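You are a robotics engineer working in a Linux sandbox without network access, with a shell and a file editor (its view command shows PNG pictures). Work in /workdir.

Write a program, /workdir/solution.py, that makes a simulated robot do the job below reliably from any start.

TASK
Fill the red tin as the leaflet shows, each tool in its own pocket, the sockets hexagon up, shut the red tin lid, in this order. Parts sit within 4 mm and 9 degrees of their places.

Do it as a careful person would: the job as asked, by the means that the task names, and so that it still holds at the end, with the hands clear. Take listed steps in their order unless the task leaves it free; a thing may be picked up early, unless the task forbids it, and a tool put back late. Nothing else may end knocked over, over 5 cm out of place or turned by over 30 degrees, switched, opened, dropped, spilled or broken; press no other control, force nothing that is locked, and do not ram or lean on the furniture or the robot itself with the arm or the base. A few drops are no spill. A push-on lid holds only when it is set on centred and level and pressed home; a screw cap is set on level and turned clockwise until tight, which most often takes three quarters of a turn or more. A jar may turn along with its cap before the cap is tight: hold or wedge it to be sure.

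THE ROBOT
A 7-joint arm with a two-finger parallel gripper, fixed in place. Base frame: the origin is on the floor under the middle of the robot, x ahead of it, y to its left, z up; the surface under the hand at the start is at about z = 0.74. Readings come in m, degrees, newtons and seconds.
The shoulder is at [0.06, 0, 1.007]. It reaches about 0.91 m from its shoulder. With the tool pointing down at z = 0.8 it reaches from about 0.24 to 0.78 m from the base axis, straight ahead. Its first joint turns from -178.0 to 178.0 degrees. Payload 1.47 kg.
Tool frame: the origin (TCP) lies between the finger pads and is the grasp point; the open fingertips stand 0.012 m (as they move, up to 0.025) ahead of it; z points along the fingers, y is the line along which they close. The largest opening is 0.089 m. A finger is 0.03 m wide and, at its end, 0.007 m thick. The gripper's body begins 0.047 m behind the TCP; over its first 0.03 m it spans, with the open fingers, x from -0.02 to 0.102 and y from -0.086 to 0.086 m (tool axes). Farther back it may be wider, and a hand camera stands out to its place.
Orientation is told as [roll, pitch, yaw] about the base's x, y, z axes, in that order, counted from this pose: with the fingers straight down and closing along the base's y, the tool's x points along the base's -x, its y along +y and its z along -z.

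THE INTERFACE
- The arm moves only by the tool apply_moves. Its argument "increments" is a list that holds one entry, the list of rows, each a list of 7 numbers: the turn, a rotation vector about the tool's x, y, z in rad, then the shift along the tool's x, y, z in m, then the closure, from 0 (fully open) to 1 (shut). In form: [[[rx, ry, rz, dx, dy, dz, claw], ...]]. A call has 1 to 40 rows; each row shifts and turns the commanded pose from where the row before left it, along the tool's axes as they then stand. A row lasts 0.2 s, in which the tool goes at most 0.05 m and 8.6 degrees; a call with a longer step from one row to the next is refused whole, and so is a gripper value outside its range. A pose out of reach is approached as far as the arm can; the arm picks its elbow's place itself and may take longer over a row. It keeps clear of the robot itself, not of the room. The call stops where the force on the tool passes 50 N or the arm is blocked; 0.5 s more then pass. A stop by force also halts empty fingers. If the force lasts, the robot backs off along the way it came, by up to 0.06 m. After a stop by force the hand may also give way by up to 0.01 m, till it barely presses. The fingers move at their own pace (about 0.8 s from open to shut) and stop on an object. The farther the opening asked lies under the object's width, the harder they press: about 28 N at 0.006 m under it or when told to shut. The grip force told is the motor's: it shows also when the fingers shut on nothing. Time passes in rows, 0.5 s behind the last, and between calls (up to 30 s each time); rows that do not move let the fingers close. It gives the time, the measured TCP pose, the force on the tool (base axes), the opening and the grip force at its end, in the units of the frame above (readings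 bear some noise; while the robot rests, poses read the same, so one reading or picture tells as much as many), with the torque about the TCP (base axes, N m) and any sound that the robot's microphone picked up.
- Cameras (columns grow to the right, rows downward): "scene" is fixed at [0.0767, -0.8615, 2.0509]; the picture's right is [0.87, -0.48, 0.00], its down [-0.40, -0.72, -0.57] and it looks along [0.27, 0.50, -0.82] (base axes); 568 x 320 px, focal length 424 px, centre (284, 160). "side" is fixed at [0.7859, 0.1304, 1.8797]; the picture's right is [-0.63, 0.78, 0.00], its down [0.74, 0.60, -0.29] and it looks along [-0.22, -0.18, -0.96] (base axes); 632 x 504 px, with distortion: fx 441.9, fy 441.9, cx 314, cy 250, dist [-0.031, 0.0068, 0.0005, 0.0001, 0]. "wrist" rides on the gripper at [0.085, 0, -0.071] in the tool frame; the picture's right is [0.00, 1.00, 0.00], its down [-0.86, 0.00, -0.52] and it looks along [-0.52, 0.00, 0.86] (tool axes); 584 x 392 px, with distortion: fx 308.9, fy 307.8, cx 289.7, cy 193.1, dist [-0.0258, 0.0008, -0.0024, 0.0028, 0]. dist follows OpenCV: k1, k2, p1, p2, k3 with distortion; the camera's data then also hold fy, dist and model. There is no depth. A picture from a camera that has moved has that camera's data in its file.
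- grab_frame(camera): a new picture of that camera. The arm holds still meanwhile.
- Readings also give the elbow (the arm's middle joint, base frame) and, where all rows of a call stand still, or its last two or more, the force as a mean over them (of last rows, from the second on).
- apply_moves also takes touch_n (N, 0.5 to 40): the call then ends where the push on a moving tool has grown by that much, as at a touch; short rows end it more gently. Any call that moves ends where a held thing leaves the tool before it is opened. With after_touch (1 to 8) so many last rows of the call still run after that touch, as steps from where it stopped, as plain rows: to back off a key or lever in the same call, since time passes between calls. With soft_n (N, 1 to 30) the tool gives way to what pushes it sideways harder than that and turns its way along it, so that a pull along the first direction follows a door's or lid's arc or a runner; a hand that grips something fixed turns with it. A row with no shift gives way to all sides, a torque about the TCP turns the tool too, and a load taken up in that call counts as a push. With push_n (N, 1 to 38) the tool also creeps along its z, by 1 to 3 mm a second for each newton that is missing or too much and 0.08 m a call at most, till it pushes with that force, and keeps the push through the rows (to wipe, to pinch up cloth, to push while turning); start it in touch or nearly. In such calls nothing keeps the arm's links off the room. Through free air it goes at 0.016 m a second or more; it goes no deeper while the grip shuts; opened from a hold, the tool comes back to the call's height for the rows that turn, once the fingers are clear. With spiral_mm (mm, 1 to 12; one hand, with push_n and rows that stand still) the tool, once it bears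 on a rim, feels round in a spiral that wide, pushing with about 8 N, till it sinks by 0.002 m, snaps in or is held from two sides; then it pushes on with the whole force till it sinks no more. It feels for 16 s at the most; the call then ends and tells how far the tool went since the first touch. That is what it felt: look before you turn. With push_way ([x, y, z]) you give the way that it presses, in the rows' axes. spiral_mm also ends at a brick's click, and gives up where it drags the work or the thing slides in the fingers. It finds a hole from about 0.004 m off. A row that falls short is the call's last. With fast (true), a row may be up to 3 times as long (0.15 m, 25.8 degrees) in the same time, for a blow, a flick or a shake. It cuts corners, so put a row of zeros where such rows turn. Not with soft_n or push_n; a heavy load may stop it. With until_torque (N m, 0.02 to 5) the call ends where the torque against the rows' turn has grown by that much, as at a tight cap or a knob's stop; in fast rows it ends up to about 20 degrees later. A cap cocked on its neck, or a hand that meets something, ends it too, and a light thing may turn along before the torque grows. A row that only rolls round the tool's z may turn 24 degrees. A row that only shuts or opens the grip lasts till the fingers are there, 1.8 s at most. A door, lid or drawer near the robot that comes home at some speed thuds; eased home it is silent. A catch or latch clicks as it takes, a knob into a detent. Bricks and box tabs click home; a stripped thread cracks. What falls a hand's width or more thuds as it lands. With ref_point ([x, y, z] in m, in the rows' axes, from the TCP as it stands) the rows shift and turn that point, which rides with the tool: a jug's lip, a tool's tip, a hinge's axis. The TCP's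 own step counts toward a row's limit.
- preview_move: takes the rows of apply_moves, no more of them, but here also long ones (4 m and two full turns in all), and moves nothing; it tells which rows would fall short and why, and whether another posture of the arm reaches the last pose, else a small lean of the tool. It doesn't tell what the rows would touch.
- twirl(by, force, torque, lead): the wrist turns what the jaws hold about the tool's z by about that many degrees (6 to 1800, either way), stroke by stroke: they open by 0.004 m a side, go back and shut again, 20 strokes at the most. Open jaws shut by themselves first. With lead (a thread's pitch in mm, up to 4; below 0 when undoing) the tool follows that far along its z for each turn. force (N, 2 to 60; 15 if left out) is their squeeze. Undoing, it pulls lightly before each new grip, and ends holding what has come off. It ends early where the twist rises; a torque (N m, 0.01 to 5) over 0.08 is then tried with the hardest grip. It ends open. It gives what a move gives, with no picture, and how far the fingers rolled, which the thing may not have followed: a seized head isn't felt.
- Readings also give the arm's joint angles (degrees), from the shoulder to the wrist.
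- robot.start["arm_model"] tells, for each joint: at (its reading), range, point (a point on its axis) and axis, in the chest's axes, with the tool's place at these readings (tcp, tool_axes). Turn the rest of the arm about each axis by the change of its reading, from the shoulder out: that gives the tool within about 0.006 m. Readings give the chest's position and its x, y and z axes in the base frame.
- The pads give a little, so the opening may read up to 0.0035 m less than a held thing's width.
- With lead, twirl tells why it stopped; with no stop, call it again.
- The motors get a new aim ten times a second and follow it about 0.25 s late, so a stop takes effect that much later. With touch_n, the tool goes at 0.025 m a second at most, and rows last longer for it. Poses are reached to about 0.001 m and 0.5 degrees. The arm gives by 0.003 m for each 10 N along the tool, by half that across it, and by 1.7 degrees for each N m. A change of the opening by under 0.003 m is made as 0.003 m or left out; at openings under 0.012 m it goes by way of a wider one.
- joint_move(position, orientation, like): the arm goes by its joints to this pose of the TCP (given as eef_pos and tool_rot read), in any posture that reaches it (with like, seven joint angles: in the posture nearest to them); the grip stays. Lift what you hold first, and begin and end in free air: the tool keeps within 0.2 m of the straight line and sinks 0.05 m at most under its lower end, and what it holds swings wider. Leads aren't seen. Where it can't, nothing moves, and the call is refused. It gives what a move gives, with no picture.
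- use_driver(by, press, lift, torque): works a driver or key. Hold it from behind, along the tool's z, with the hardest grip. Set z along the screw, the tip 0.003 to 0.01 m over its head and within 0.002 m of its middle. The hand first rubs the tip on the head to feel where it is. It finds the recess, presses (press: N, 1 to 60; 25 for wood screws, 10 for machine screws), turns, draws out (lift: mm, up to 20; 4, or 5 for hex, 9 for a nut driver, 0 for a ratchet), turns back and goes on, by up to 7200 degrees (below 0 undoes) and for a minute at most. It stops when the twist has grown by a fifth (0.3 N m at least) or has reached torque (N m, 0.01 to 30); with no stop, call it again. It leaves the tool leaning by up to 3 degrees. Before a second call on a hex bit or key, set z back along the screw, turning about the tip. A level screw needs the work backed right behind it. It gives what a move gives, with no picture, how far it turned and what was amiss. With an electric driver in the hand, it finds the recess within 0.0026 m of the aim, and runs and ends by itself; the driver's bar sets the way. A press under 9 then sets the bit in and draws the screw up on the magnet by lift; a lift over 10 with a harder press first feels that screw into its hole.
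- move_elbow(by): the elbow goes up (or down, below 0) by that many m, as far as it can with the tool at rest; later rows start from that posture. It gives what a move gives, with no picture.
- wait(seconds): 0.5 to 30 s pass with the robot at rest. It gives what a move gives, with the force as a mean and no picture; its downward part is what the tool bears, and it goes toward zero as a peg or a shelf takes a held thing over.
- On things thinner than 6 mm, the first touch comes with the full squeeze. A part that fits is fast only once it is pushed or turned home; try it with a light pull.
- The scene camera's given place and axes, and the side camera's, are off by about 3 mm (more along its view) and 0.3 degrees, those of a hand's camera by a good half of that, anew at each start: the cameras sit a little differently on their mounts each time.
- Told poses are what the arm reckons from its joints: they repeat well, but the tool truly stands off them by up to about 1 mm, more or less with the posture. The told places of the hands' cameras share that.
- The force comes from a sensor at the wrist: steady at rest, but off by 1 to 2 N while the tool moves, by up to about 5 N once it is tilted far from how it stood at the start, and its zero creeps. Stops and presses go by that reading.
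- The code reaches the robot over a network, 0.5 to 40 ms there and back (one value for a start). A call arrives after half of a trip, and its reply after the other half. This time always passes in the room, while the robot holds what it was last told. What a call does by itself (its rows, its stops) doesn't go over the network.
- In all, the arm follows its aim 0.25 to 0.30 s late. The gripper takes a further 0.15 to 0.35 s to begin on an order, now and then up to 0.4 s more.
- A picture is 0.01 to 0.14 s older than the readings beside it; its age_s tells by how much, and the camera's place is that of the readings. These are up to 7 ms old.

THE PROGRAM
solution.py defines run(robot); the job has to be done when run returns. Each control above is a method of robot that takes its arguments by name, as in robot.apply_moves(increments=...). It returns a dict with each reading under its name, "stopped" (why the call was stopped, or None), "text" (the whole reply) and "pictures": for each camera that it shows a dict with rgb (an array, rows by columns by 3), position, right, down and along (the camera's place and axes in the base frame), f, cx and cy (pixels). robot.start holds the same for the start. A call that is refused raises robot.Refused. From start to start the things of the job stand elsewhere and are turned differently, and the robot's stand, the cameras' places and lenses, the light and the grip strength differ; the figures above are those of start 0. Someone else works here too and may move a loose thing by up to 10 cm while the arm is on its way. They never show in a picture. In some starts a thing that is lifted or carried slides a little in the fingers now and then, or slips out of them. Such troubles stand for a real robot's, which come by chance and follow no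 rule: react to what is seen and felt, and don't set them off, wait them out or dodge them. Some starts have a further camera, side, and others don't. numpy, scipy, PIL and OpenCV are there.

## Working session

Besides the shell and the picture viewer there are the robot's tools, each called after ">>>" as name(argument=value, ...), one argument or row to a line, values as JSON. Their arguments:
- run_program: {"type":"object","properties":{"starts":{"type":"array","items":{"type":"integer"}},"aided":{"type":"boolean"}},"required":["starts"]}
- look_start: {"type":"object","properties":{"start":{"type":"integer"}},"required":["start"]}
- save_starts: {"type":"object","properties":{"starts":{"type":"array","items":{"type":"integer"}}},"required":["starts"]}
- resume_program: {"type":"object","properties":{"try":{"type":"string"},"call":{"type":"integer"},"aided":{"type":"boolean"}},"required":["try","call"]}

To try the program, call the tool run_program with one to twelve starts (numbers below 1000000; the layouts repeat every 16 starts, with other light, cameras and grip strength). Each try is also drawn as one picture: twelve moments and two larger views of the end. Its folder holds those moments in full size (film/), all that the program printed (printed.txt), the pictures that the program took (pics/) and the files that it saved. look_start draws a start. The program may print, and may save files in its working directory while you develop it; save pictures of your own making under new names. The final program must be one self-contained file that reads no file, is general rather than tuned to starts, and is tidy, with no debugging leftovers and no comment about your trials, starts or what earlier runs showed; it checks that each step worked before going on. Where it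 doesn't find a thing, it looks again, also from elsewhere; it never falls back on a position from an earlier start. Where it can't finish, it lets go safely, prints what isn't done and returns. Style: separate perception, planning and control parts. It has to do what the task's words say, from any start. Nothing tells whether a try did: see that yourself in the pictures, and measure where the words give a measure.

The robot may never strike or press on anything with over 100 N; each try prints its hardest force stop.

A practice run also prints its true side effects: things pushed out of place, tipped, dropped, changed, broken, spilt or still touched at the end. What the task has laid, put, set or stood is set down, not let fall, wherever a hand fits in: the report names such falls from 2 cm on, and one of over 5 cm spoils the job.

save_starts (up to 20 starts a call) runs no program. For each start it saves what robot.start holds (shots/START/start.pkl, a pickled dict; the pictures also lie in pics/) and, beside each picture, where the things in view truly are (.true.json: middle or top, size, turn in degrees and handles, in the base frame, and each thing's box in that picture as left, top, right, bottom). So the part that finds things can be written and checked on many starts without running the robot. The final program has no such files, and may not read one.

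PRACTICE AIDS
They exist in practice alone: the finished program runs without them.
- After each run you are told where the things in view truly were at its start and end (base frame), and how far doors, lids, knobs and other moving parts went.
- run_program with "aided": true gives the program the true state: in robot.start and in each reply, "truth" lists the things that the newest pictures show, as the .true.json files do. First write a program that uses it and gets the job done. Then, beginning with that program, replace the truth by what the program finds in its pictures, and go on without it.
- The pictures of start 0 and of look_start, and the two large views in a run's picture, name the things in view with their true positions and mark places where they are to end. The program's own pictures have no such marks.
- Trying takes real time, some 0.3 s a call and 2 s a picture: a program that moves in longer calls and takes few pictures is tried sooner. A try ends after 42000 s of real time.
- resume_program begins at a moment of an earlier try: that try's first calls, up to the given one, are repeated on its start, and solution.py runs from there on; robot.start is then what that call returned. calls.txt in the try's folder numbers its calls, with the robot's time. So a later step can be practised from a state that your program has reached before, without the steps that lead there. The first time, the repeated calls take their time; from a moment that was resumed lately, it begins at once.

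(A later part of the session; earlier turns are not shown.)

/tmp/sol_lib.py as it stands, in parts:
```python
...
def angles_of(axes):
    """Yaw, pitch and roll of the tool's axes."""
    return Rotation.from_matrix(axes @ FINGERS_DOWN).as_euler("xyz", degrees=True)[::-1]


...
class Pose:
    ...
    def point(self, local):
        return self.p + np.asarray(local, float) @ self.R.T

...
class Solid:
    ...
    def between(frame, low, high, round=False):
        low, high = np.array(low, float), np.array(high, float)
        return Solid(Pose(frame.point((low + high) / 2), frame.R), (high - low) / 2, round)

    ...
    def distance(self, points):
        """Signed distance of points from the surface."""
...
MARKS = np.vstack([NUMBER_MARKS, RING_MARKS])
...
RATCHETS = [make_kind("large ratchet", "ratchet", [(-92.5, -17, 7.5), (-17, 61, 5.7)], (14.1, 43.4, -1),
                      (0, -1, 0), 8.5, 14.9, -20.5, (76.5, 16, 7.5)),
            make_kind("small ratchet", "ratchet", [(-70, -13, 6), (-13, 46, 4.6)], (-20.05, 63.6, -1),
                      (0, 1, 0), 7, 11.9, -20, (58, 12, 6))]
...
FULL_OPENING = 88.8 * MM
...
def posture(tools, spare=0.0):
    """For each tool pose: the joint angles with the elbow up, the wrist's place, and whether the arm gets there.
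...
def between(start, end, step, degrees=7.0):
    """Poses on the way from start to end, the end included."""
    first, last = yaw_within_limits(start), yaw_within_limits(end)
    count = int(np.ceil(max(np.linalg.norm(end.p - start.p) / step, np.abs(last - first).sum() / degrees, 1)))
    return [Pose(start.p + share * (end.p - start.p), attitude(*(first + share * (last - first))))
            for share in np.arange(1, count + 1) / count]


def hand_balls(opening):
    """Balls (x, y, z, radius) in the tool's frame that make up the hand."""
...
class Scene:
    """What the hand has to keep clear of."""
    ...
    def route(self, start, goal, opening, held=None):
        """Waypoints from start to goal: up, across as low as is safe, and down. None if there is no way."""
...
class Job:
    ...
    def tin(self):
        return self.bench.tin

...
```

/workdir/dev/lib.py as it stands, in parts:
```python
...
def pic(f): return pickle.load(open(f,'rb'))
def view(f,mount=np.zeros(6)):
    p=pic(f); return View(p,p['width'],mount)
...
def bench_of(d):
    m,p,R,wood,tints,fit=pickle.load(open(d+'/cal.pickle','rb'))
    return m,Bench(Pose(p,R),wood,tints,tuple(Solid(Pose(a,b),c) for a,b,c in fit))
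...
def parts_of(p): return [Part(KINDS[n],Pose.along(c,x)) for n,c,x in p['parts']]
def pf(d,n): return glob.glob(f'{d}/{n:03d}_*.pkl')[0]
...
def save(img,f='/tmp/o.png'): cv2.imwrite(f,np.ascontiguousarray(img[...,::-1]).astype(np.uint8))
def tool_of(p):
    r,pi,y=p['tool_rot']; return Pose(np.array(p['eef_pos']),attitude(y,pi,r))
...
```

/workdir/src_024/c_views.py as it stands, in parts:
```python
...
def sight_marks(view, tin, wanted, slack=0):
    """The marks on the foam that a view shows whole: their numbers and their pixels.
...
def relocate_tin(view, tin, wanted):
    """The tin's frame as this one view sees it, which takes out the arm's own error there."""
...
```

```bash
cd /workdir; cat src/p_planning.py
```

```text
# ======================================================================================
# Planning: reach, clearance, grips and routes
# ======================================================================================

SHOULDER = np.array([0.06, 0.0, 1.007])
UPPER_ARM, FOREARM = np.array([0.0525, 0.293]), np.array([0.0775, 0.3425])     # offset, length
WRIST_OFFSET, WRIST_LENGTH, LONGEST_SPAN = 0.076, 0.247, 0.640
TRAVEL_W = 26 * MM          # hand and load travel above this level, over all that stands on the board
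PICK_ROOM, RELEASE_ROOM = 12 * MM, 4 * MM      # how much wider than a part the fingers open
# How much wider than a part the fingers open, and how far askew they stand to it: from plain to awkward.
PICK_STYLES = ((PICK_ROOM, 0), (6 * MM, 0), (9 * MM, 7), (12 * MM, 14), (18 * MM, 25), (4 * MM, 0), (5 * MM, 7))
APPROACH, LIFT, ABOVE = 32 * MM, 30 * MM, 20 * MM      # straight stretches before and after a grip, and before a release
HOVER = 5 * MM              # the fingertips come in this high over a part that they are to drag


def posture(tools, spare=0.0):
    """For each tool pose: the joint angles with the elbow up, the wrist's place, and whether the arm gets there.

    `spare` keeps that many degrees more from the postures in which the arm would swing its elbow aside.
    """
    p, R = np.array([t.p for t in tools]), np.array([t.R for t in tools])
    x, z = R[..., 0], R[..., 2]
    hub = p - WRIST_LENGTH * z - SHOULDER
    upper, fore, forearm = np.linalg.norm(UPPER_ARM), np.linalg.norm(FOREARM), unit(hub)
    for _ in range(6):
        side = unit(forearm - dot(forearm, z)[:, None] * z)
        wrist = hub - WRIST_OFFSET * side
        span, bearing = np.linalg.norm(wrist, axis=1), np.arctan2(wrist[:, 1], wrist[:, 0])
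        lean = np.arccos(wrist[:, 2] / span)
        shoulder = lean - np.arccos(np.clip((upper ** 2 + span ** 2 - fore ** 2) / (2 * upper * span), -1, 1))
        slope = lean + np.arccos(np.clip((fore ** 2 + span ** 2 - upper ** 2) / (2 * fore * span), -1, 1))
        shoulder, slope = shoulder - np.arctan2(*UPPER_ARM), slope + np.arctan2(*FOREARM)
        forearm = np.column_stack([np.sin(slope) * np.cos(bearing), np.sin(slope) * np.sin(bearing), np.cos(slope)])
    across, bend = level_normal(wrist), unit(np.cross(forearm, z))
    joints = np.degrees(np.column_stack([
        bearing, shoulder, 0 * span, slope - shoulder,
        np.arctan2(dot(np.cross(across, bend), forearm), dot(across, bend)),
        np.arccos(dot(forearm, z)), np.arctan2(dot(np.cross(side, x), z), dot(side, x))]))
    reached = ((span < LONGEST_SPAN) & (joints[:, 3] < 160 - spare) & (np.abs(joints[:, 4]) < 110 - spare)
               & (joints[:, 5] > 14 + spare) & (np.abs(joints[:, 6]) < 150))
    return joints, wrist + SHOULDER, reached


def yaw_within_limits(tool):
    """The tool's angles, with the yaw counted so that moving between two of them spares the last joint's stop."""
    yaw, pitch, roll = angles_of(tool.R)
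    bearing = np.degrees(np.arctan2(tool.p[1], tool.p[0] - SHOULDER[0]))
    return np.array([bearing + (yaw - bearing) % 360, pitch, roll])


def between(start, end, step, degrees=7.0):
    """Poses on the way from start to end, the end included."""
    first, last = yaw_within_limits(start), yaw_within_limits(end)
    count = int(np.ceil(max(np.linalg.norm(end.p - start.p) / step, np.abs(last - first).sum() / degrees, 1)))
    return [Pose(start.p + share * (end.p - start.p), attitude(*(first + share * (last - first))))
            for share in np.arange(1, count + 1) / count]


def hand_balls(opening):
    """Balls (x, y, z, radius) in the tool's frame that make up the hand."""
    tip, gap = fingertip_reach(opening) / MM, opening / 2 / MM
    finger = [(x, y, 0, 0) for x in np.linspace(-15, 15, 7) for y in (0, 7)]
    finger += [(x, 3.5, back, 3.7) for x in np.linspace(-11.5, 11.5, 5) for back in (4, 9)]
    finger += [(x, 6.5, back, 7) for x in (-8.5, 0, 8.5) for back in (17, 27)]
    finger += [(x, y, back, r) for x in (-6, 6) for y, back, r in ((12, 41, 13), (26, 61, 16))]
    balls = [(x, side * (gap + y), tip - back, r) for x, y, back, r in finger for side in (-1, 1)]
    balls += [(0, side * y, z, r) for side in (-1, 1) for y, z, r in ((gap / 2 + 30, -65, 22), (20, -100, 38))]
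    balls += [(-16, 0, -100, 38), (0, 0, -140, 42), (0, 0, -190, 42), (0, 0, -240, 48)]
    balls += [(91, 0, -81, 29), (62, 0, -118, 16)]
    return np.array(balls) * MM


def load_balls(held):
    """Balls in the tool's frame around a held part, whose pose is given in that frame."""
    balls = []
    for solid in part_solids(held):
        length, radius = solid.half[:2]
        inset = max(length - radius / 2, 0)
        for along in np.linspace(-inset, inset, int(length / 0.008) + 2):
            balls.append([*solid.frame.point((along, 0, 0)), radius])
    return np.array(balls)


class Scene:
    """What the hand has to keep clear of."""

    def __init__(self, tin, parts=(), fittings=(), lid_angle=LID_OPEN):
        self.tin = tin
        (u0, u1, v0, v1), (u, v) = TROUGH, TIN_HALF
        self.floors = [Solid.between(tin, (-1, -1, TABLE_W - 0.1), (1, 1, TABLE_W)), board_solid(tin),
                       Solid.between(tin, (-u, -v, BOARD_W), (u, v, TROUGH_W))]
        self.floors += [Solid.between(tin, (a, c, BOARD_W), (b, d, 0))
                        for a, b, c, d in ((-u, u0, -v, v), (u1, u, -v, v), (-u, u, -v, v0), (-u, u, v1, v))]
        self.floors += [Solid.between(tin, (a, c, BOARD_W), (b, d, RIM_W)) for a, b, c, d in (
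            (-u, 2 * MM - u, -v, v), (u - 2 * MM, u, -v, v), (-u, u, -v, 2 * MM - v), (-u, u, v - 2 * MM, v))]
        self.lid = lid_solid(tin, lid_angle)
        self.floors.append(Solid.between(tin, (u - 2 * MM, -v, BOARD_W), (u + 0.02, v, RIM_W + 1.5 * MM)))     # the hinge
        lid_face = Solid.between(lid_frame(tin, lid_angle), (-LID_LENGTH - 0.012, -v - 0.004, -2 * MM), (-0.015, v + 0.004, 0.026))
        self.tall = [lid_face, leaflet_solid(tin).grown(8 * MM),
                     Solid.between(tin, (-1, WALL_V, -1), (1, 1, 1)), Solid.between(tin, (WALL_U, -1, -1), (1, 1, 1))]
        self.things = [solid.grown(1.5 * MM) for part in parts for solid in part_solids(part)]
        self.things += [fitting.grown(0 if is_rack(fitting) else 1.5 * MM) for fitting in fittings]
        self.travel_level = max([tin.p[2] + TRAVEL_W] + [solid.corners()[:, 2].max() + 2 * MM for solid in self.things])

    @staticmethod
    def gap(solids, tools, balls):
        """The least distance between the solids and the balls carried through these tool poses."""
        centres = np.concatenate([tool.point(balls[:, :3]) for tool in tools])
        radii = np.tile(balls[:, 3], len(tools))
        low, high, least = (centres - radii[:, None]).min(0), (centres + radii[:, None]).max(0), 0.02
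        for solid in solids:
            extent = np.abs(solid.frame.R) @ solid.half + least
            if np.all(solid.frame.p - extent < high) and np.all(solid.frame.p + extent > low):
                least = min(least, (solid.distance(centres) - radii).min())
        return least

    def room(self, tools, opening):
        """The hand's distance from things in these poses, the tall ones counting as nearer; negative if it touches."""
        balls = hand_balls(opening)
        if self.gap(self.floors, tools, balls) < 0.3 * MM:
            return -1.0
        return min(self.gap(self.things, tools, balls), 0.6 * self.gap(self.tall, tools, balls))

    def passable(self, tools, balls):
        _, wrists, reached = posture(tools)
        wrist_balls = np.column_stack([wrists, np.full(len(wrists), 0.06)])
        return (reached.all() and self.gap(self.tall, tools, balls) > 3 * MM
                and self.gap(self.tall + self.things, [Pose(np.zeros(3), np.eye(3))], wrist_balls) > 0)

    def route(self, start, goal, opening, held=None):
        """Waypoints from start to goal: up, across as low as is safe, and down. None if there is no way."""
        balls = hand_balls(opening) if held is None else np.vstack([hand_balls(opening), load_balls(held)])
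        turning = [start] + between(start, Pose(goal.p, goal.R), step=1.0, degrees=15)
        hang = max(-(balls[:, :3] @ tool.R[2] - balls[:, 3]).min() for tool in turning)
        lowest = self.travel_level + hang
        v_start, v_goal = self.tin.local([start.p, goal.p])[:, 1]

        def front(v, attitude_of):
            return Pose(self.tin.point((-0.05, np.clip(v, -0.3, 0.3), 0)), attitude_of.R)

        middle = (v_start + v_goal) / 2
        detours = ([], [front(middle, turning[len(turning) // 2])],
                   [front(v_start, start), front(v_goal, goal)],
                   [front(v_start, start), front(middle, start), front(middle, goal), front(v_goal, goal)])
        for level, detour in product(lowest + np.array([0, 0.02, 0.05, 0.09, 0.13]), detours):
            ends = [Pose(np.r_[t.p[:2], max(t.p[2], level)], t.R) for t in (start, goal)]
            height = max(level, min(start.p[2], goal.p[2]))
            stops = [ends[0]] + [Pose(np.r_[t.p[:2], height], t.R) for t in detour] + [ends[1]]
            way = [tool for a, b in zip(stops, stops[1:]) for tool in between(a, b, 0.015, 10)]
            rises = between(start, ends[0], 0.02)[1:] + between(goal, ends[1], 0.02)
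            if self.passable(way[1:] + rises, balls):
                return stops + [goal]
        return None

    def lookout(self, target, direction, distance, near):
        """A tool pose close to `near` whose camera sees the target from that direction, or None."""
        if self.lid.grown(12 * MM).met_by(target, direction[None])[0]:
            return None
        options = [attitude(yaw, pitch) for yaw in range(0, 360, 15) for pitch in (0, 10, 20, 30, 40, 50)]
        tools = [Pose(target + distance * direction - R @ CAMERA_MOUNT, R) for R in options]
        off_centre = angle_between(-direction @ np.array(options), unit(CAMERA_LOOKS + (0.08, 0, 0)))
        swing = np.array([np.abs(yaw_within_limits(t) - yaw_within_limits(near)).sum() for t in tools])
        usable = posture(tools, spare=14)[2] & (off_centre < 24)
        ranked = sorted(np.flatnonzero(usable), key=lambda index: off_centre[index] + swing[index] / 5)
        return next((tools[index] for index in ranked if self.room([tools[index]], FULL_OPENING) > 8 * MM), None)

    def bare_places(self, part, axes):
        """Poses with these axes in which a part would rest elsewhere on bare, level ground in easy reach, the nearest first."""
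        spots = plane_grid(self.tin, (-0.23, 0.2), (-0.48, 0.5), 0.02).reshape(-1, 3)
        spots = spots[np.abs(np.linalg.norm(spots[:, :2] - SHOULDER[:2], axis=1) - 0.48) < 0.11]
        along = np.linspace(-1, 1, 7)[:, None, None] * part.kind.half_length * axes[0] * (1, 1, 0)
        levels = floor_level(self.tin.local(spots + along + 0.035 * circle(8)[:, None, None]))
        spots = spots + np.outer(levels[0, 0], UP)
        room = np.min([solid.distance(spots + along) for solid in self.things + self.tall + [tin_solid(self.tin)]], axis=(0, 1))
        spots, taken = spots[(room > 0.04) & (np.ptp(levels, axis=(0, 1)) == 0)], [part.pose.p]
        for spot in spots[np.argsort(np.linalg.norm(spots - part.pose.p, axis=1))]:
            if len(taken) <= 10 and all(np.linalg.norm(spot - other) > 0.05 for other in taken):
                taken.append(spot)
                yield from (Pose.along(spot + UP * (part.kind.half_length if axis[2] > 0.8 else part.kind.radius), axis) for axis in axes)


@dataclass(frozen=True, eq=False)
class Hold:
    """The tool's pose in a part's frame, and the opening with which it holds the part."""
    tool: Pose
    width: float

    @staticmethod
    def askew(width, slant, along, beyond):
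        """`slant` is 0 for fingers that come along the axis from its upper end, and +-90 from the side.

        The middle of the fingertips lies at `along` on the axis and `beyond` past it.
        """
        sin, cos = np.sin(np.radians(slant)), np.cos(np.radians(slant))
        axes = np.column_stack([(sin, 0, cos), (0, 1, 0), (-cos, 0, sin)])
        return Hold(Pose(np.array([along, 0, np.sign(slant) * beyond]) - fingertip_reach(width) * axes[:, 2], axes), width)


def corner_drop(slant):
    """How far a pad's corner leads its middle when the pad is that much askew."""
    return PAD_HALF * abs(np.sin(np.radians(slant)))


def end_holds(kind, buried, slants=(0, 6, 12, 18), beyonds=(0,)):
    """From above on a standing part, the pads' corners keeping clear of that much of its foot."""
    foot, top = kind.body[0, :2]
    places = [(slant, foot + buried + above + corner_drop(slant), beyond)
              for beyond in beyonds for slant in slants for above in (3 * MM, 5 * MM, 9 * MM)]
    return [Hold.askew(kind.grip_width, side * slant, along, beyond) for slant, along, beyond in places
            if top - along > 0.17 * (top - foot) for side in ((-1, 1) if slant else (1,))]


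def side_holds(kind, places):
    """From above on a lying part, at these places along it and at several depths."""
    depths = (kind.radius - 1.5 * MM,) if kind.upright else (5 * MM, 3.5 * MM, 2.4 * MM)
    holds = []
    for along, depth, lean, side in product(places, depths, (0, -6, 6, -12, 12, -22, 22), (-1, 1)):
        width = 2 * max(radius for start, end, radius in kind.body if start < along + PAD_HALF and end > along - PAD_HALF)
        if depth - corner_drop(lean) > (0 if kind.upright else 1.5 * MM):
            holds.append(Hold.askew(width, side * (90 + lean), along, depth - corner_drop(lean)))
    return holds


def leaning_holds(kind):
    """On a lying socket or bit from either end, the pads' lower corners reaching down to the floor."""
    return [Hold.askew(kind.grip_width, side * (90 - end * lean), kind.body[0, :2].mean() + end * (6 * MM - corner_drop(90 - lean)),
                       kind.radius - 1.2 * MM - corner_drop(lean)) for lean in (14, 28, 42) for end in (1, -1) for side in (-1, 1)]


def lengthwise_holds(kind):
    """From above on a short lying part, with a finger at each of its ends."""
    width, axes = 2 * kind.half_length, attitude(90)
    return [Hold(Pose(np.array([0, aside, fingertip_reach(width) - depth]), axes @ turn(UP, yaw)), width)
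            for aside in np.array([0, -6, 6, -10, 10, -12.5, 12.5]) * MM for yaw in (0, 180)
            for depth in (kind.radius - 1.5 * MM, 3.5 * MM) if width + PICK_ROOM < FULL_OPENING]


def corner_holds(kind):
    """Askew, so that the pads clear the floor both when the part lies and when it stands."""
    slants = (-30, 30, -60, 60, -38, 38, -52, 52) if kind.family == "socket" else (-30, 30)
    return [Hold.askew(kind.grip_width, slant, 2 * MM - kind.half_length + corner_drop(slant),
                       kind.radius - 1.2 * MM - corner_drop(90 - slant)) for slant in slants]


@dataclass(frozen=True)
class Transfer:
    """Where the tool takes a part, where it leaves it, and where the part then is."""
    part: Part
    width: float
    opening: float
    pick: Pose
    place: Pose
    goal: Pose
    to_seat: bool


def tool_options(scene, kind, pose, hold, room_wanted, steepest, twist=0):
    """The workable tool poses for one hold, spun about the part's axis, each with its cost.

    With a twist, the pads stand that much askew to the part and square it up as they close.
    """
    if abs(pose.x[2]) > 0.8:
        spins = np.arange(0, 360, 15) + angles_of(scene.tin.R @ FINGERS_DOWN)[0]
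    else:
        spins = np.add.outer([0, 180], [0] if kind.head else [0, -5, 5, -10, 10, -17, 17, -25, 25]).ravel()
    pivot = np.array([hold.tool.point((0, 0, fingertip_reach(hold.width) - 7 * MM))[0], 0, 0])
    tools = [pose @ Pose(pivot, turn((1, 0, 0), spin) @ turn(UP, askew)) @ hold.tool.moved(-pivot)
             for spin in spins for askew in {twist, -twist}]
    options = []
    for tool, joints, reached in zip(tools, *posture(tools)[::2]):
        lean = angle_between(tool.z, -UP)
        if not reached or lean > steepest or scene.room([tool], hold.width) <= 0:
            continue
        way = [tool] + [tool.moved(share * APPROACH * back) for back in (-tool.z, UP) for share in (0.5, 1)]
        room = scene.room(way, hold.width + room_wanted) if posture(way + [tool.moved(UP * 0.05)])[2].all() else -1
        if room > 0:
            strain = (max(abs(joints[6]) - 110, 0) + max(abs(joints[4]) - 70, 0) + max(30 - joints[5], 0)) / 10
            options.append((tool, lean / 3 + max(12 - room / MM, 0) + strain))
    return options


def find_transfer(scene, start, failed_grips, room, twist, part, holds, goals, steepest):
    """The best way to bring a part to the first goal that one of the holds can serve; with no goals, to its seat.

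    A long tool may be left a few millimetres above its seat where the foam has no room for the fingers.
    """
    kind, to_seat = part.kind, goals is None
    drops = (0, 3 * MM, 5 * MM, 7 * MM) if to_seat and not kind.upright else (0,)
    picks = {hold: tool_options(scene, kind, part.pose, hold, room, steepest, twist) for hold in holds}
    picks = {hold: options for hold, options in picks.items() if options}

    @cache
    def approachable(pick, width):
        return scene.route(start, pick.moved(-pick.z * APPROACH), width + room) is not None

    def candidates(hold, goal):
        for drop in drops:
            places = tool_options(scene, kind, goal.moved(UP * drop), hold, RELEASE_ROOM, steepest)
            for pick, pick_cost in picks[hold]:
                tried = sum(abs(pick.y @ grip.y) > 0.85 and pick.z @ grip.z > 0.98 for grip in failed_grips)
                pick_angles = yaw_within_limits(pick)
                for place, place_cost in places:
                    yaw, _, roll = np.abs(pick_angles - angles_at(place))
                    cost = holds.index(hold) / 8 + drop / MM + pick_cost + place_cost + roll / 3 + 15 * tried
                    yield (cost + yaw / (3 if kind.family == "bit" else 60),
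                           Transfer(part, hold.width, hold.width + room, pick, place, goal.moved(UP * drop), to_seat))
            if places:
                return

    angles_at = cache(yaw_within_limits)
    for goal in () if not picks else [scene.tin @ kind.seat] if to_seat else goals:
        ranked = sorted((candidate for hold in picks for candidate in candidates(hold, goal)), key=lambda pair: pair[0])
        for transfer in islice((transfer for _, transfer in ranked if approachable(transfer.pick, transfer.width)), 12):
            held = gripped(kind, transfer.pick.inverse() @ part.pose)
            if scene.route(transfer.pick.moved(UP * LIFT), transfer.place.moved(UP * ABOVE), transfer.width, held):
                return transfer
    return None


def plan_step(scene, start, part, failed_grips=()):
    """The next transfer for a part: into its seat if that can be done, else to a bare place where it is better off."""
    kind = part.kind
    standing = list(scene.bare_places(part, [UP]))
    lying = list(scene.bare_places(part, [scene.tin.y, -scene.tin.y]))
    loose = end_holds(kind, kind.sink if kind.family == "bit" else 7 * MM, (0, 10, 20, 30, 40), (0, -7 * MM))

    def can_be_stood(pose):
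        return find_transfer(scene, start, (), PICK_ROOM, 0, Part(kind, pose), corner_holds(kind), standing, 65) is not None

    if not kind.upright:
        anywhere = [along for along in kind.grip_at + np.array([0, -10, 10, -20, 20, 30, 40]) * MM
                    if along < (kind.head[0] - kind.head[1] - PAD_HALF if kind.head else kind.half_length)]
        ways = [(part, side_holds(kind, [kind.grip_at]), None, 35), (part, side_holds(kind, anywhere), lying, 45),
                (part, lengthwise_holds(kind), lying, 45)]
    elif not part.fallen:
        ways = [(part, end_holds(kind, kind.sink), None, 40), (part, loose, standing, 45)]
    elif not part.standing:
        lying = list(islice(filter(can_be_stood, lying), 6))
        ways = [(part, corner_holds(kind), standing, 65), (part, side_holds(kind, np.array([0, -8, 8, -14, 14, -20]) * MM), lying, 45),
                (part, leaning_holds(kind), lying, 50), (part, lengthwise_holds(kind), lying, 45)]
    else:
        lying = list(islice((pose for pose in lying if can_be_stood(Pose.along(pose.p, -pose.x))), 6))
        ways = [(part.reversed(), corner_holds(kind), lying, 65), (part.reversed(), loose, standing, 45)]
    transfers = (find_transfer(scene, start, failed_grips, room, twist, *way)
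                 for room, twist in PICK_STYLES if kind.upright or not twist for way in ways)
    return next(filter(None, transfers), None)


def open_pulls(scene, part):
    """Shifts that slide a lying part to where it can be gripped; first those along its axis, since it rolls across it."""
    kind, axis = part.kind, unit(part.pose.x * (1, 1, 0))
    ball = np.array([[*part.pose.p + UP * MM, kind.radius - 1.5 * MM]])
    holds = side_holds(kind, [kind.grip_at])[:2] + lengthwise_holds(kind)[::3]

    def room_after(pull):
        return scene.gap(scene.things + scene.tall, [Pose(pull, np.eye(3))], ball)

    for askew, length in product((0, 25, 50, 80), (0.015, 0.025, 0.05, 0.1)):
        ways = [length * turn(UP, angle) @ axis for angle in {askew, -askew, 180 + askew, 180 - askew}]
        for pull in sorted(ways, key=room_after, reverse=True):
            slide = [Pose(share * pull, np.eye(3)) for share in np.linspace(0.2, 1, 17)]
            end = scene.tin.local(part.pose.p + pull)
            rest = Pose.along(scene.tin.point((*end[:2], floor_level(end, TROUGH_W * in_trough(end)) + kind.radius)), axis)
            if (scene.gap(scene.things + scene.floors + scene.tall, slide, ball) > 0
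                    and any(tool_options(scene, kind, rest, hold, PICK_ROOM, 45) for hold in holds)):
                yield pull


def fingertip_poses(spot, leans, yaws):
    """Poses of the closed fingers with their end face, or its lowest edge, on a spot."""
    for (pitch, roll), yaw in product(leans, yaws):
        axes = attitude(yaw, pitch, roll)
        lowest = -np.sign(np.round(axes[2], 3)) * (PAD_HALF, FINGER_END, 0) + (0, 0, fingertip_reach(0))
        for aside in product((0,) if pitch else (0, -11 * MM, 11 * MM), (0,) if roll else (0, -4 * MM, 4 * MM)):
            yield Pose(spot - axes @ (lowest + (*aside, 0)), axes)


def plan_drag(scene, start, part):
    """Where the closed fingertips press on a lying part that cannot be gripped, and the pull that frees it; or None.

    From a groove of the foam, an edge of the fingertips draws it into the trough.
    """
    tin, (first, last, radius) = scene.tin, max(part.kind.body, key=lambda piece: piece[1] - piece[0])
    top = tin.local(part.pose.point(((first + last) / 2, 0, 0)) + UP * radius)
    if top[2] < floor_level(top) + 1.5 * MM and not in_trough(top):
        way = TROUGH[2:].mean() - top[1]
        pulls, top = [tin.y * way], (top[0], top[1] + np.sign(way) * 9 * MM, 1 * MM)
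        leans, yaws = product([0], (35, -35, 25, -25, 15, -15)), (90, 270)
    else:
        pulls = open_pulls(scene, part)
        leans, yaws = sorted(product((0, 20, -20, 35, 55), (0, 20, -20, 45, -45)), key=np.linalg.norm), range(0, 360, 15)
    tools = list(fingertip_poses(tin.point(top), leans, angles_of(tin.R @ FINGERS_DOWN)[0] + np.array(yaws)))
    tools = [tool for tool, reached in zip(tools, posture(tools)[2]) if reached and scene.room([tool], 0) > 0]
    for pull in pulls if tools else ():
        for clearance, tool in product((2 * MM, 0), tools):
            way = [tool.moved(share * pull + back) for share in np.linspace(0, 1, 9)
                   for back in (0, UP * HOVER - tool.z * APPROACH / 2, UP * HOVER - tool.z * APPROACH)]
            if scene.room(way, 0) > clearance and posture(way)[2].all() and scene.route(start, way[2], 0):
                return tool, pull
    return None


def gripped(kind, pose):
    """A part, given in the tool's frame, once the closing fingers have squared it up between them."""
    axis = pose.x * ((0, 1, 0) if abs(pose.x[1]) > 0.8 else (1, 0, 1))
    return Part(kind, Pose.along(pose.p * (1, 0, 1), axis))


def refuges(scene, tool, part, opening):
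    """Tool poses, turned as now, that would set the held part on bare ground."""
    for goal in scene.bare_places(part, [UP if part.standing else part.pose.x]):
        place = tool.moved(goal.p - part.pose.p)
        if scene.route(tool, place.moved(UP * ABOVE), opening, Part(part.kind, tool.inverse() @ part.pose)):
            yield place


def search_offsets(kind, seat):
    """Where to try for a pocket, one after the other: a spiral for round pockets, mostly along for long ones."""
    if kind.upright:
        return [0.5 * MM * np.sqrt(count) * turn(UP, 137.5 * count)[:, 0] for count in range(22)]
    steps = ((0, 0), (-0.8, 0), (0.8, 0), (-1.6, 0), (1.6, 0), (0, 1), (0, -1), (-2.5, 0), (2.5, 0), (-3.5, 0), (3.5, 0))
    return [(along * seat.x + across * seat.y) * MM for along, across in steps]


def sight_lines(ahead, bearings, slope=0.65):
    """Directions to look from, in order of preference: at these bearings from a level direction, then steeper ones."""
    sides = [turn(UP, bearing) @ ahead for bearing in bearings]
    return [unit(UP + lean * side) for lean in (slope, slope / 2) for side in sides] + [UP]


def lid_swing(tin, start, end):
    """Tool poses that swing the lid by its tab, with one clear of it at either end, or None.

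    The tab is held in that corner of the pads which points along the lid half way through the swing.
    """
    middle = (start + end) / 2
    pad_x, best_pitch = (-10.5 * MM, 129 - middle) if middle > 70 else (12 * MM, 43 - middle)
    steps = [(start, 0.03)] + [(angle, 0) for angle in np.linspace(start, end, int(abs(start - end) / 2.5) + 2)] + [(end, 0.03)]
    for more in (0, -6, 6, -12, 12):
        axes = tin.R @ attitude(180, best_pitch + more)
        tools = [Pose(lid_frame(tin, angle).point(TAB - (out, 0, 0)) - axes @ (pad_x, 0, 21 * MM), axes) for angle, out in steps]
        if posture(tools)[2].all():
            return tools
    return None
```

```bash
cd /workdir; cat dev/lib.py; grep -n "def relocate_tin" -A32 src/c_views.py; cat src/b_kit.py | sed -n 1,75p
```

```text
import glob,pickle,os,sys,time
src=''.join(open(f).read() for f in sorted(glob.glob('/workdir/src/[a-y]_*.py')))
open('/tmp/sol_lib.py','w').write(src)
sys.path.insert(0,'/tmp')
from sol_lib import *
import sol_lib as S
np.set_printoptions(precision=2,suppress=True,linewidth=170)
def pic(f): return pickle.load(open(f,'rb'))
def view(f,mount=np.zeros(6)):
    p=pic(f); return View(p,p['width'],mount)
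NUM={'twenty-two':22,'nineteen':19,'seventeen':17,'fifteen':15,'fourteen':14,'thirteen':13,'twelve':12,'eleven':11,'ten':10}
def size(k): return int(k.name[:2])
def kind_of(name):
    w=name.split()
    if 'leaflet' in name: return None
    if 'socket' in name: return next(k for k in SOCKETS if size(k)==NUM[w[0]])
    if w[-1]=='bit': return next(k for k in BITS if k.colour==w[0])
    if w[-1]=='ratchet': return RATCHETS[w[0]=='small']
    if w[-1]=='extension': return EXTENSIONS[w[0]=='short']
def short(k): return k.name.replace(' ','')[:9]
def cal(d):
    m,p,R=pickle.load(open(d+'/cal.pickle','rb'))[:3]; return m,Pose(p,R)
def bench_of(d):
    m,p,R,wood,tints,fit=pickle.load(open(d+'/cal.pickle','rb'))
    return m,Bench(Pose(p,R),wood,tints,tuple(Solid(Pose(a,b),c) for a,b,c in fit))
KINDS={k.name:k for k in LEAFLET_ORDER}
def parts_of(p): return [Part(KINDS[n],Pose.along(c,x)) for n,c,x in p['parts']]
def pf(d,n): return glob.glob(f'{d}/{n:03d}_*.pkl')[0]
def draw(img,v,part,col=(0,255,0),k=1):
    for s in part_solids(part):
        cv2.polylines(img,[cv2.convexHull(np.round((v.project(s.corners())+.5)*k-.5).astype(np.int32))],True,col,1)
def up(img,k): return cv2.resize(np.ascontiguousarray(img),None,fx=k,fy=k,interpolation=cv2.INTER_CUBIC).clip(0,255).astype(np.uint8)
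def crop(img,v,p,half,k=1):
    x,y=np.round(v.project(p)*k).astype(int); h=half*k
    return np.pad(img,((4*h,4*h),(4*h,4*h),(0,0)))[y+3*h:y+5*h,x+3*h:x+5*h]
def evimg(e): return (np.dstack([e.maps[...,BRIGHT],e.maps[...,ANY],0.4*e.maps[...,KNOWN]])*255).clip(0,255).astype(np.uint8)
def save(img,f='/tmp/o.png'): cv2.imwrite(f,np.ascontiguousarray(img[...,::-1]).astype(np.uint8))
def tool_of(p):
    r,pi,y=p['tool_rot']; return Pose(np.array(p['eef_pos']),attitude(y,pi,r))
def truth_parts(p,fresh=False):
    out={}
    for n,t in p['truth'].items():
        k=kind_of(n)
        if k is None or (fresh and t['seen']!=p['n']): continue
        y=np.radians(t['yaw']); c=np.array(t['centre'],float)
        if k.upright: a=np.radians(t['tilt']); ax=np.cos(a)*UP+np.sin(a)*np.array([np.sin(y),-np.cos(y),0])
        else: ax=np.array([np.cos(y),np.sin(y),0])*(-1 if k.family=='extension' else 1)
        if k.head: c[2]-=0.0065 if k is RATCHETS[0] else 0.0075
        out[k]=Part(k,Pose.along(c,ax))
    return out
175:def relocate_tin(view, tin, wanted):
176-    """The tin's frame as this one view sees it, which takes out the arm's own error there."""
177-    found, pixels = sight_marks(view, tin, wanted, slack=2)
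178-    if len(found) < 2:
179-        return tin
180-    doubt = np.array([2 * MM, 2 * MM, 0.7 * MM, np.radians(0.3)])
181-
182-    def errors(x):
183-        return np.r_[(view.project(nudged(tin, x).point(MARKS[found])) - pixels).ravel(), 0.3 * x / doubt]
184-
185-    return nudged(tin, least_squares(errors, np.zeros(4), x_scale=MM, loss="cauchy", f_scale=0.5).x)
186-
187-
# ======================================================================================
# The kit. Places are given in the tin's frame: the origin lies in the middle of the
# foam's top, u runs toward the hinge, v along it, and w upward.
# ======================================================================================

NOMINAL_TABLE_Z = 0.74
TABLE_W, BOARD_W, RIM_W = -29.3 * MM, -17.3 * MM, 2.7 * MM
TIN_HALF = np.array([80, 146]) * MM
BOARD_MIDDLE, BOARD_HALF = np.array([62, 0]) * MM, np.array([160, 360]) * MM
TROUGH, TROUGH_W = np.array([-68.0, 31.4, 26.0, 79.5]) * MM, -12 * MM     # room for the fingers: its u and v limits
LEAFLET_FOOT_U, LEAFLET_LEAN, WALL_U, WALL_V = 228 * MM, 28.0, 430 * MM, 605 * MM
LEAFLET_FROM_V = 170 * MM
RACK_HEIGHT, REST_HEIGHT = 11 * MM, 15 * MM       # of the wooden fittings on the board
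RACK_HOLE = 9 * MM                                # its depth
RACK_LENGTH = 60 * MM                             # a fitting longer than this is the rack for the bits
HINGE = np.array([81 * MM, 0, RIM_W])
LID_OPEN, LID_LENGTH, LID_DEPTH = 130.0, 161 * MM, 24.2 * MM
TAB, TAB_WIDTH = np.array([-167.5, 0, 5]) * MM, 34 * MM     # the tab, in the lid's frame

# Size, outer diameter, diameter along the middle of the rim, v of the pocket and v of its printed number, in mm.
SOCKET_TABLE = ((22, 29.7, 27.7, 119.7, 119.76), (19, 26.1, 24.05, 81.9, 81.54), (17, 23.7, 21.55, 47.2, 47.34),
                (15, 21.4, 19.2, 14.9, 14.52), (14, 20.1, 18.0, -15.6, -16.03), (13, 18.8, 16.65, -44.8, -45.26),
                (12, 17.8, 15.55, -72.85, -73.22), (11, 17.0, 14.5, -100.05, -100.11), (10, 16.2, 13.5, -126.4, -126.85))
SOCKET_U, NUMBER_U = 57.9, 37.4
RING_TABLE = {"red": (16, -78), "yellow": (16, -102), "green": (16, -126),
              "blue": (-16, -78), "orange": (-16, -102), "white": (-16, -126)}
RING_RADIUS, RING_HOLE = 8 * MM, 4.05 * MM
NUMBER_MARKS = np.array([(NUMBER_U, row[-1], 0) for row in SOCKET_TABLE]) * MM
RING_MARKS = np.array([(u, v, 0) for u, v in RING_TABLE.values()]) * MM
MARKS = np.vstack([NUMBER_MARKS, RING_MARKS])


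@dataclass(frozen=True, eq=False)
class Kind:
    """One tool of the set. Its own x axis points to the hexagon, tip, head or collar."""
    name: str
    family: str
    body: np.ndarray        # cylinders along the axis: from, to, radius
    seat: Pose              # where it belongs, in the tin's frame
    sink: float             # how deep it lies in the foam there
    grip_width: float       # the opening read when it is held
    grip_at: float = 0.0    # where along the axis a long tool is held
    head: tuple = ()        # a ratchet's head: place along the axis, radius, half height
    ring: float = 0.0       # a socket's diameter along the middle of its rim
    colour: str = ""

    @property
    def upright(self):
        return self.family in ("socket", "bit")

    @property
    def half_length(self):
        return -self.body[0, 0]

    @property
    def radius(self):
        return self.body[:, 2].max()


def make_kind(name, family, body, centre, axis, sink, grip_width, grip_at=0, head=(), **more):
    return Kind(name, family, np.array(body, float) * MM, Pose.along(np.array(centre) * MM, axis),
                sink * MM, grip_width * MM, grip_at * MM, tuple(x * MM for x in head), **more)


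SOCKETS = [make_kind(f"{size} mm socket", "socket", [(-15, 15, d / 2)], (SOCKET_U, v, 3), UP, 12, d + 0.1, ring=ring * MM)
           for size, d, ring, v, _ in SOCKET_TABLE]
BITS = [make_kind(f"{colour} bit", "bit", [(-15, 4.5, 3.5), (4.5, 15, 2.3)], (u, v, 5), UP, 10, 6.8, colour=colour)
        for colour, (u, v) in RING_TABLE.items()]
RATCHETS = [make_kind("large ratchet", "ratchet", [(-92.5, -17, 7.5), (-17, 61, 5.7)], (14.1, 43.4, -1),
                      (0, -1, 0), 8.5, 14.9, -20.5, (76.5, 16, 7.5)),
            make_kind("small ratchet", "ratchet", [(-70, -13, 6), (-13, 46, 4.6)], (-20.05, 63.6, -1),
                      (0, 1, 0), 7, 11.9, -20, (58, 12, 6))]
EXTENSIONS = [make_kind("long extension", "extension", [(-75, -64, 4.9), (-64, 51, 5.6), (51, 75, 8.65)],
                        (-51.9, 59.8, -0.3), (0, 1, 0), 9, 10.8, -3),
              make_kind("short extension", "extension", [(-37.5, -26.5, 4.9), (-26.5, 13.5, 5.6), (13.5, 37.5, 8.65)],
```

```bash
cd /workdir; cat > dev/t_sh.py <<'E'
from lib import *
d='runs/028_start147'
m,b=bench_of(d)
ims=[]
for n in (177,178,179,180,181,182,183,184,185):
    v=view(pf(d,n),m)
    f,px=sight_marks(v,b.tin,list(range(len(MARKS))),slack=2)
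    t=relocate_tin(v,b.tin,list(range(len(MARKS))))
    print(n,len(f),(t.p-b.tin.p)*1e3,np.degrees(np.arctan2(t.R[1,0],t.R[0,0])-np.arctan2(b.tin.R[1,0],b.tin.R[0,0])))
    if n in (180,181,182,183): ims.append(v.picture['rgb'])
save(np.vstack([np.hstack(ims[:2]),np.hstack(ims[2:])]))
E
python3 dev/t_sh.py; sed -n 95,175p src/c_views.py
```

```text
177 10 [ 0.46 -0.27 -0.46] -0.35663373356308514
178 0 [0. 0. 0.] 0.0
179 2 [-0.33 -0.52  0.15] 0.18394334975946963
180 12 [-0.99 -1.24  1.  ] -0.14939150439378282
181 8 [ 0.53 -0.34 -0.16] -0.2943206677027149
182 8 [-1.93 -2.17 -1.82] -0.052038015099735484
183 2 [-1.3  -2.28 -0.59] -0.31896851427525597
184 9 [-1.7  -2.76 -0.06] -0.11040037752591073
185 3 [-1.08 -3.21  0.46] 0.0029279175391454864
    on_number = np.all(np.abs(uv[..., None, :2] - NUMBER_MARKS[:, :2]) < (4 * MM, 6 * MM), axis=-1).any(-1)
    return (((from_ring > RING_HOLE) & (from_ring < RING_RADIUS)) + 0.4 * on_number).astype(np.float32)


def find_tin(view):
    """The tin's rough frame from the pattern of its foam, or None."""
    step, radius = 2 * MM, 0.15
    height = NOMINAL_TABLE_Z - TABLE_W
    ground = plane_grid(Pose(np.zeros(3), np.eye(3)), (0.1, 1.05), (-0.9, 0.9), step, height)
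    picture = cv2.GaussianBlur(view.at(view.brightness, ground), (0, 0), 1.0)
    picture = np.log(picture + 20)
    flat = plane_grid(Pose(np.zeros(3), np.eye(3)), (-radius, radius), (-radius, radius), step)
    best = (0.0, None)
    for yaw in range(-60, 61, 3):
        local = flat @ turn(UP, yaw)
        inside = (np.abs(local[..., 1]) < TIN_HALF[1] - 8 * MM) & (np.abs(local[..., 0] - 10 * MM) < 40 * MM)
        pattern = cv2.GaussianBlur(foam_pattern(local), (0, 0), 1.0)
        match = cv2.matchTemplate(picture, pattern, cv2.TM_CCOEFF_NORMED, mask=inside.astype(np.float32))
        match = np.where(np.abs(match) <= 1, match, 0)
        row, column = np.unravel_index(match.argmax(), match.shape)
        if match[row, column] > best[0]:
            best = (match[row, column], Pose(ground[row, column] + (radius, radius, 0), turn(UP, yaw)))
    return best[1] if best[0] > 0.55 else None


def sight_marks(view, tin, wanted, slack=0):
    """The marks on the foam that a view shows whole: their numbers and their pixels.

    Each mark's window is drawn `slack` times onto the bright spot near it before it is measured.
    """
    offsets = plane_grid(Pose(np.zeros(3), np.eye(3)), (-0.011, 0.0111), (-0.011, 0.0111), 0.25 * MM)
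    found, pixels = [], []
    for index in wanted:
        if index < len(NUMBER_MARKS):
            size = np.max(np.abs(offsets[..., :2]) / (6.2 * MM, 9 * MM), axis=-1)
        else:
            size = np.linalg.norm(offsets, axis=-1) / (10.5 * MM)
        window, border, place = size < 1, (size < 1) & (size > 0.92), MARKS[index]
        for _ in range(slack + 1):
            where = view.project(tin.point(place + offsets))
            patch = view.sample(view.brightness, where)
            dark, bright = np.percentile(patch[window], (25, 97))
            weight = np.clip((patch - dark) / max(bright - dark, 1) - 0.15, 0, 0.7) * window
            place = place + np.tensordot(weight, offsets, 2) / max(weight.sum(), 1e-6)
        whole = view.sample(view.free, where)[window].min() > 0.5 and weight[border].mean() < 0.03
        if whole and bright > 1.35 * dark + 10:
            found.append(index)
            pixels.append(view.project(tin.point(place)))
    return found, np.reshape(pixels, (-1, 2))


def nudged(tin, change):
    return Pose(tin.p + change[:3], turn(UP, np.degrees(change[3])) @ tin.R)


def calibrate(views, tin, height=None):
    """The camera's mount and the tin's frame that explain the marks in all views, and the misfit in pixels.

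    `height` is the foam's, once it has been felt.
    """
    mount, misfit = np.zeros(6), np.inf
    doubt = np.array([3 * MM] * 3 + [np.radians(0.3)] * 3)
    for slack in (3, 2, 1):
        views = [View(view.picture, view.opening, mount) for view in views]
        sightings = [sight_marks(view, tin, range(len(MARKS)), slack) for view in views]
        if sum(len(found) for found, _ in sightings) < 20:
            return mount, tin, np.inf

        def errors(x):
            moved = nudged(tin, x[6:])
            gaps = [view.project(moved.point(MARKS[found]), view.corrected(x[:6])) - pixels
                    for view, (found, pixels) in zip(views, sightings)]
            lifted = 0 if height is None else (moved.p[2] - height) / (0.5 * MM)
            return np.r_[np.concatenate(gaps).ravel(), 0.5 * x[:6] / doubt, [lifted] * 20]

        fit = least_squares(errors, np.r_[mount, np.zeros(4)], x_scale=MM, loss="soft_l1", f_scale=0.5)
        mount, tin, misfit = fit.x[:6], nudged(tin, fit.x[6:]), np.median(np.abs(fit.fun))
    return mount, tin, misfit


def relocate_tin(view, tin, wanted):
```

View /tmp/o.png

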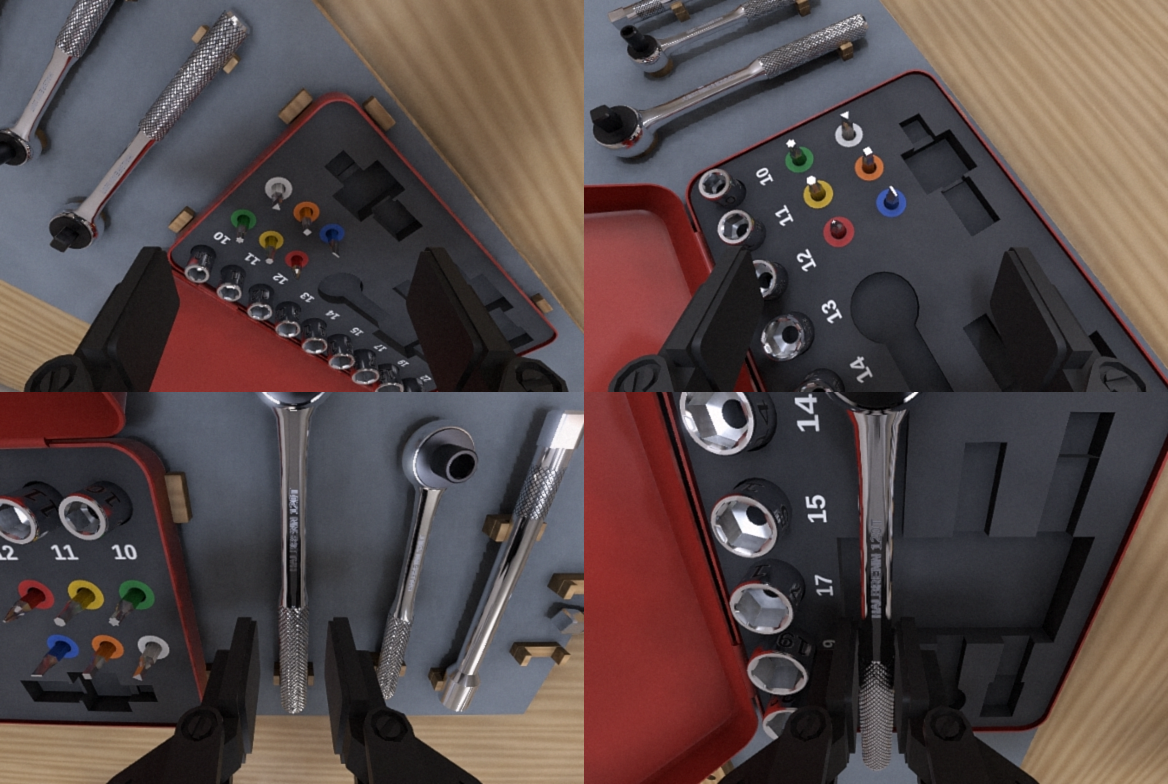

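```bash
cd /workdir; cat > dev/t_sh2.py <<'E'
from lib import *
d='runs/028_start147'
m,b=bench_of(d)
p1,p2=pic(pf(d,181)),pic(pf(d,182))
a,g=tool_of(p1),tool_of(p2)
parts=[q for q in parts_of(p1) if q.kind is not RATCHETS[0]]
sc=Scene(b.tin,parts,b.fittings)
print('level',sc.travel_level)
way=sc.route(a,g,FULL_OPENING)
for w in way: print(w.p,angles_of(w.R))
balls=hand_balls(0.0274)
last=a
for w in way:
  for t in between(last,w,0.035):
    j,wr,_=posture([t])
    c=t.point(balls[:,:3])
    dl=sc.tall[0].distance(c)-balls[:,3]
    dt=np.min([s.distance(c)-balls[:,3] for s in sc.things],0)
    print(t.p,angles_of(t.R).round(),'lid %.1f ball %s'%(dl.min()*1e3,(balls[dl.argmin()]*1e3).round()),'things %.1f'%(dt.min()*1e3),'wrist %.1f'%((sc.tall[0].distance(wr)[0]-0.06)*1e3),j[0].round())
  last=w
E
python3 dev/t_sh2.py; grep -n "^63[3-7]" runs/028_start147/calls.txt | cut -c1-400
```

```text
level 0.7958386657707112
[ 0.57 -0.22  0.82] [59.9 49.9 -0.3]
[ 0.56 -0.38  0.82] [179.8  -0.2  -0.3]
[ 0.56 -0.38  0.82] [179.8  -0.2  -0.3]
[ 0.57 -0.22  0.82] [60. 50. -0.] lid 34.8 ball [ -6. -40. -36.  16.] things 15.4 wrist 122.8 [ -6.  43.   0.  89. -46.  79. 136.]
[ 0.57 -0.23  0.82] [65. 48. -0.] lid 36.6 ball [ -6. -40. -36.  16.] things 13.0 wrist 139.1 [ -7.  39.   0.  94. -48.  73. 134.]
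[ 0.57 -0.23  0.82] [69. 46. -0.] lid 38.7 ball [ -6. -40. -36.  16.] things 9.7 wrist 154.8 [ -9.  36.   0.  99. -50.  67. 131.]
[ 0.57 -0.24  0.82] [74. 44. -0.] lid 40.9 ball [ -6. -40. -36.  16.] things 7.9 wrist 169.6 [-11.  33.   0. 103. -52.  61. 129.]
[ 0.57 -0.25  0.82] [79. 42. -0.] lid 43.2 ball [ -6. -40. -36.  16.] things 7.1 wrist 183.6 [-12.  31.   0. 107. -54.  56. 125.]
[ 0.57 -0.25  0.82] [84. 40. -0.] lid 45.7 ball [ -6. -40. -36.  16.] things 5.2 wrist 196.5 [-14.  29.   0. 110. -56.  50. 122.]
[ 0.57 -0.26  0.82] [89. 38. -0.] lid 48.2 ball [ -6. -40. -36.  16.] things 5.5 wrist 208.3 [-17.  27.   0. 112. -57.  45. 118.]
[ 0.57 -0.26  0.82] [93. 36. -0.] lid 50.9 ball [ -6. -40. -36.  16.] things 8.4 wrist 218.9 [-19.  26.   0. 114. -57.  40. 113.]
[ 0.57 -0.27  0.82] [98. 34. -0.] lid 53.6 ball [ -6. -40. -36.  16.] things 6.0 wrist 228.3 [-21.  25.   0. 116. -57.  35. 107.]
[ 0.57 -0.28  0.82] [103.  32.  -0.] lid 54.4 ball [ 15. -21.  25.   0.] things 4.5 wrist 236.4 [-24.  24.   0. 117. -56.  30. 100.]
[ 0.57 -0.28  0.82] [108.  30.  -0.] lid 53.1 ball [ 15. -21.  25.   0.] things 5.7 wrist 243.2 [-26.  24.   0. 117. -53.  26.  92.]
[ 0.57 -0.29  0.82] [113.  28.  -0.] lid 52.1 ball [ 15. -21.  25.   0.] things 3.6 wrist 248.5 [-28.  24.   0. 118. -49.  23.  83.]
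[ 0.57 -0.3   0.82] [117.  26.  -0.] lid 51.4 ball [ 15. -21.  25.   0.] things 3.7 wrist 252.2 [-30.  24.   0. 118. -42.  20.  71.]
[ 0.57 -0.3   0.82] [122.  24.  -0.] lid 51.0 ball [ 15. -21.  25.   0.] things 5.2 wrist 254.1 [-31.  24.   0. 118. -34.  19.  58.]
[ 0.57 -0.31  0.82] [127.  22.  -0.] lid 50.9 ball [ 15. -21.  25.   0.] things 3.6 wrist 254.4 [-31.  25.   0. 118. -25.  19.  44.]
[ 0.56 -0.32  0.82] [132.  20.  -0.] lid 51.2 ball [ 15. -21.  25.   0.] things -0.4 wrist 253.7 [-32.  25.   0. 117. -16.  20.  30.]
[ 0.56 -0.32  0.82] [137.  18.  -0.] lid 51.7 ball [ 15. -21.  25.   0.] things -1.1 wrist 252.5 [-32.  26.   0. 115.  -8.  22.  18.]
[ 0.56 -0.33  0.82] [141.  16.  -0.] lid 52.6 ball [ 15. -21.  25.   0.] things -1.8 wrist 251.3 [-33.  27.   0. 112.  -3.  25.   8.]
[ 0.56 -0.34  0.82] [146.  14.  -0.] lid 53.8 ball [ 15. -21.  25.   0.] things 3.7 wrist 250.1 [-34.  28.   0. 110.   1.  28.  -1.]
[ 0.56 -0.34  0.82] [151.  12.  -0.] lid 55.4 ball [ 15. -21.  25.   0.] things 10.2 wrist 248.6 [-35.  29.   0. 107.   3.  32.  -8.]
[ 0.56 -0.35  0.82] [156.  10.  -0.] lid 57.5 ball [ 15. -21.  25.   0.] things 17.0 wrist 246.8 [-35.  31.   0. 103.   4.  36. -14.]
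[ 0.56 -0.36  0.82] [161.   8.  -0.] lid 60.1 ball [ 15. -21.  25.   0.] things 22.8 wrist 244.4 [-36.  33.   0. 100.   4.  40. -19.]
[ 0.56 -0.36  0.82] [165.   6.  -0.] lid 63.3 ball [ 15. -21.  25.   0.] things 28.8 wrist 241.5 [-36.  34.   0.  96.   3.  44. -24.]
[ 0.56 -0.37  0.82] [170.   4.  -0.] lid 63.0 ball [ 91.   0. -81.  29.] things 33.0 wrist 238.0 [-37.  36.   0.  92.   3.  48. -29.]
[ 0.56 -0.37  0.82] [175.   2.  -0.] lid 59.0 ball [ 91.   0. -81.  29.] things 36.2 wrist 234.1 [-37.  38.   0.  89.   2.  52. -33.]
[ 0.56 -0.38  0.82] [180.  -0.  -0.] lid 55.1 ball [ 91.   0. -81.  29.] things 34.0 wrist 229.7 [-37.  40.   0.  85.   0.  55. -37.]
[ 0.56 -0.38  0.82] [180.  -0.  -0.] lid 55.1 ball [ 91.   0. -81.  29.] things 34.0 wrist 229.7 [-37.  40.   0.  85.   0.  55. -37.]
633:633 1235.6 s apply_moves
634:634 1235.6 s grab_frame
635:635 1236.6 s apply_moves
636:636 1238.1 s apply_moves
637:637 1244.1 s apply_moves
```

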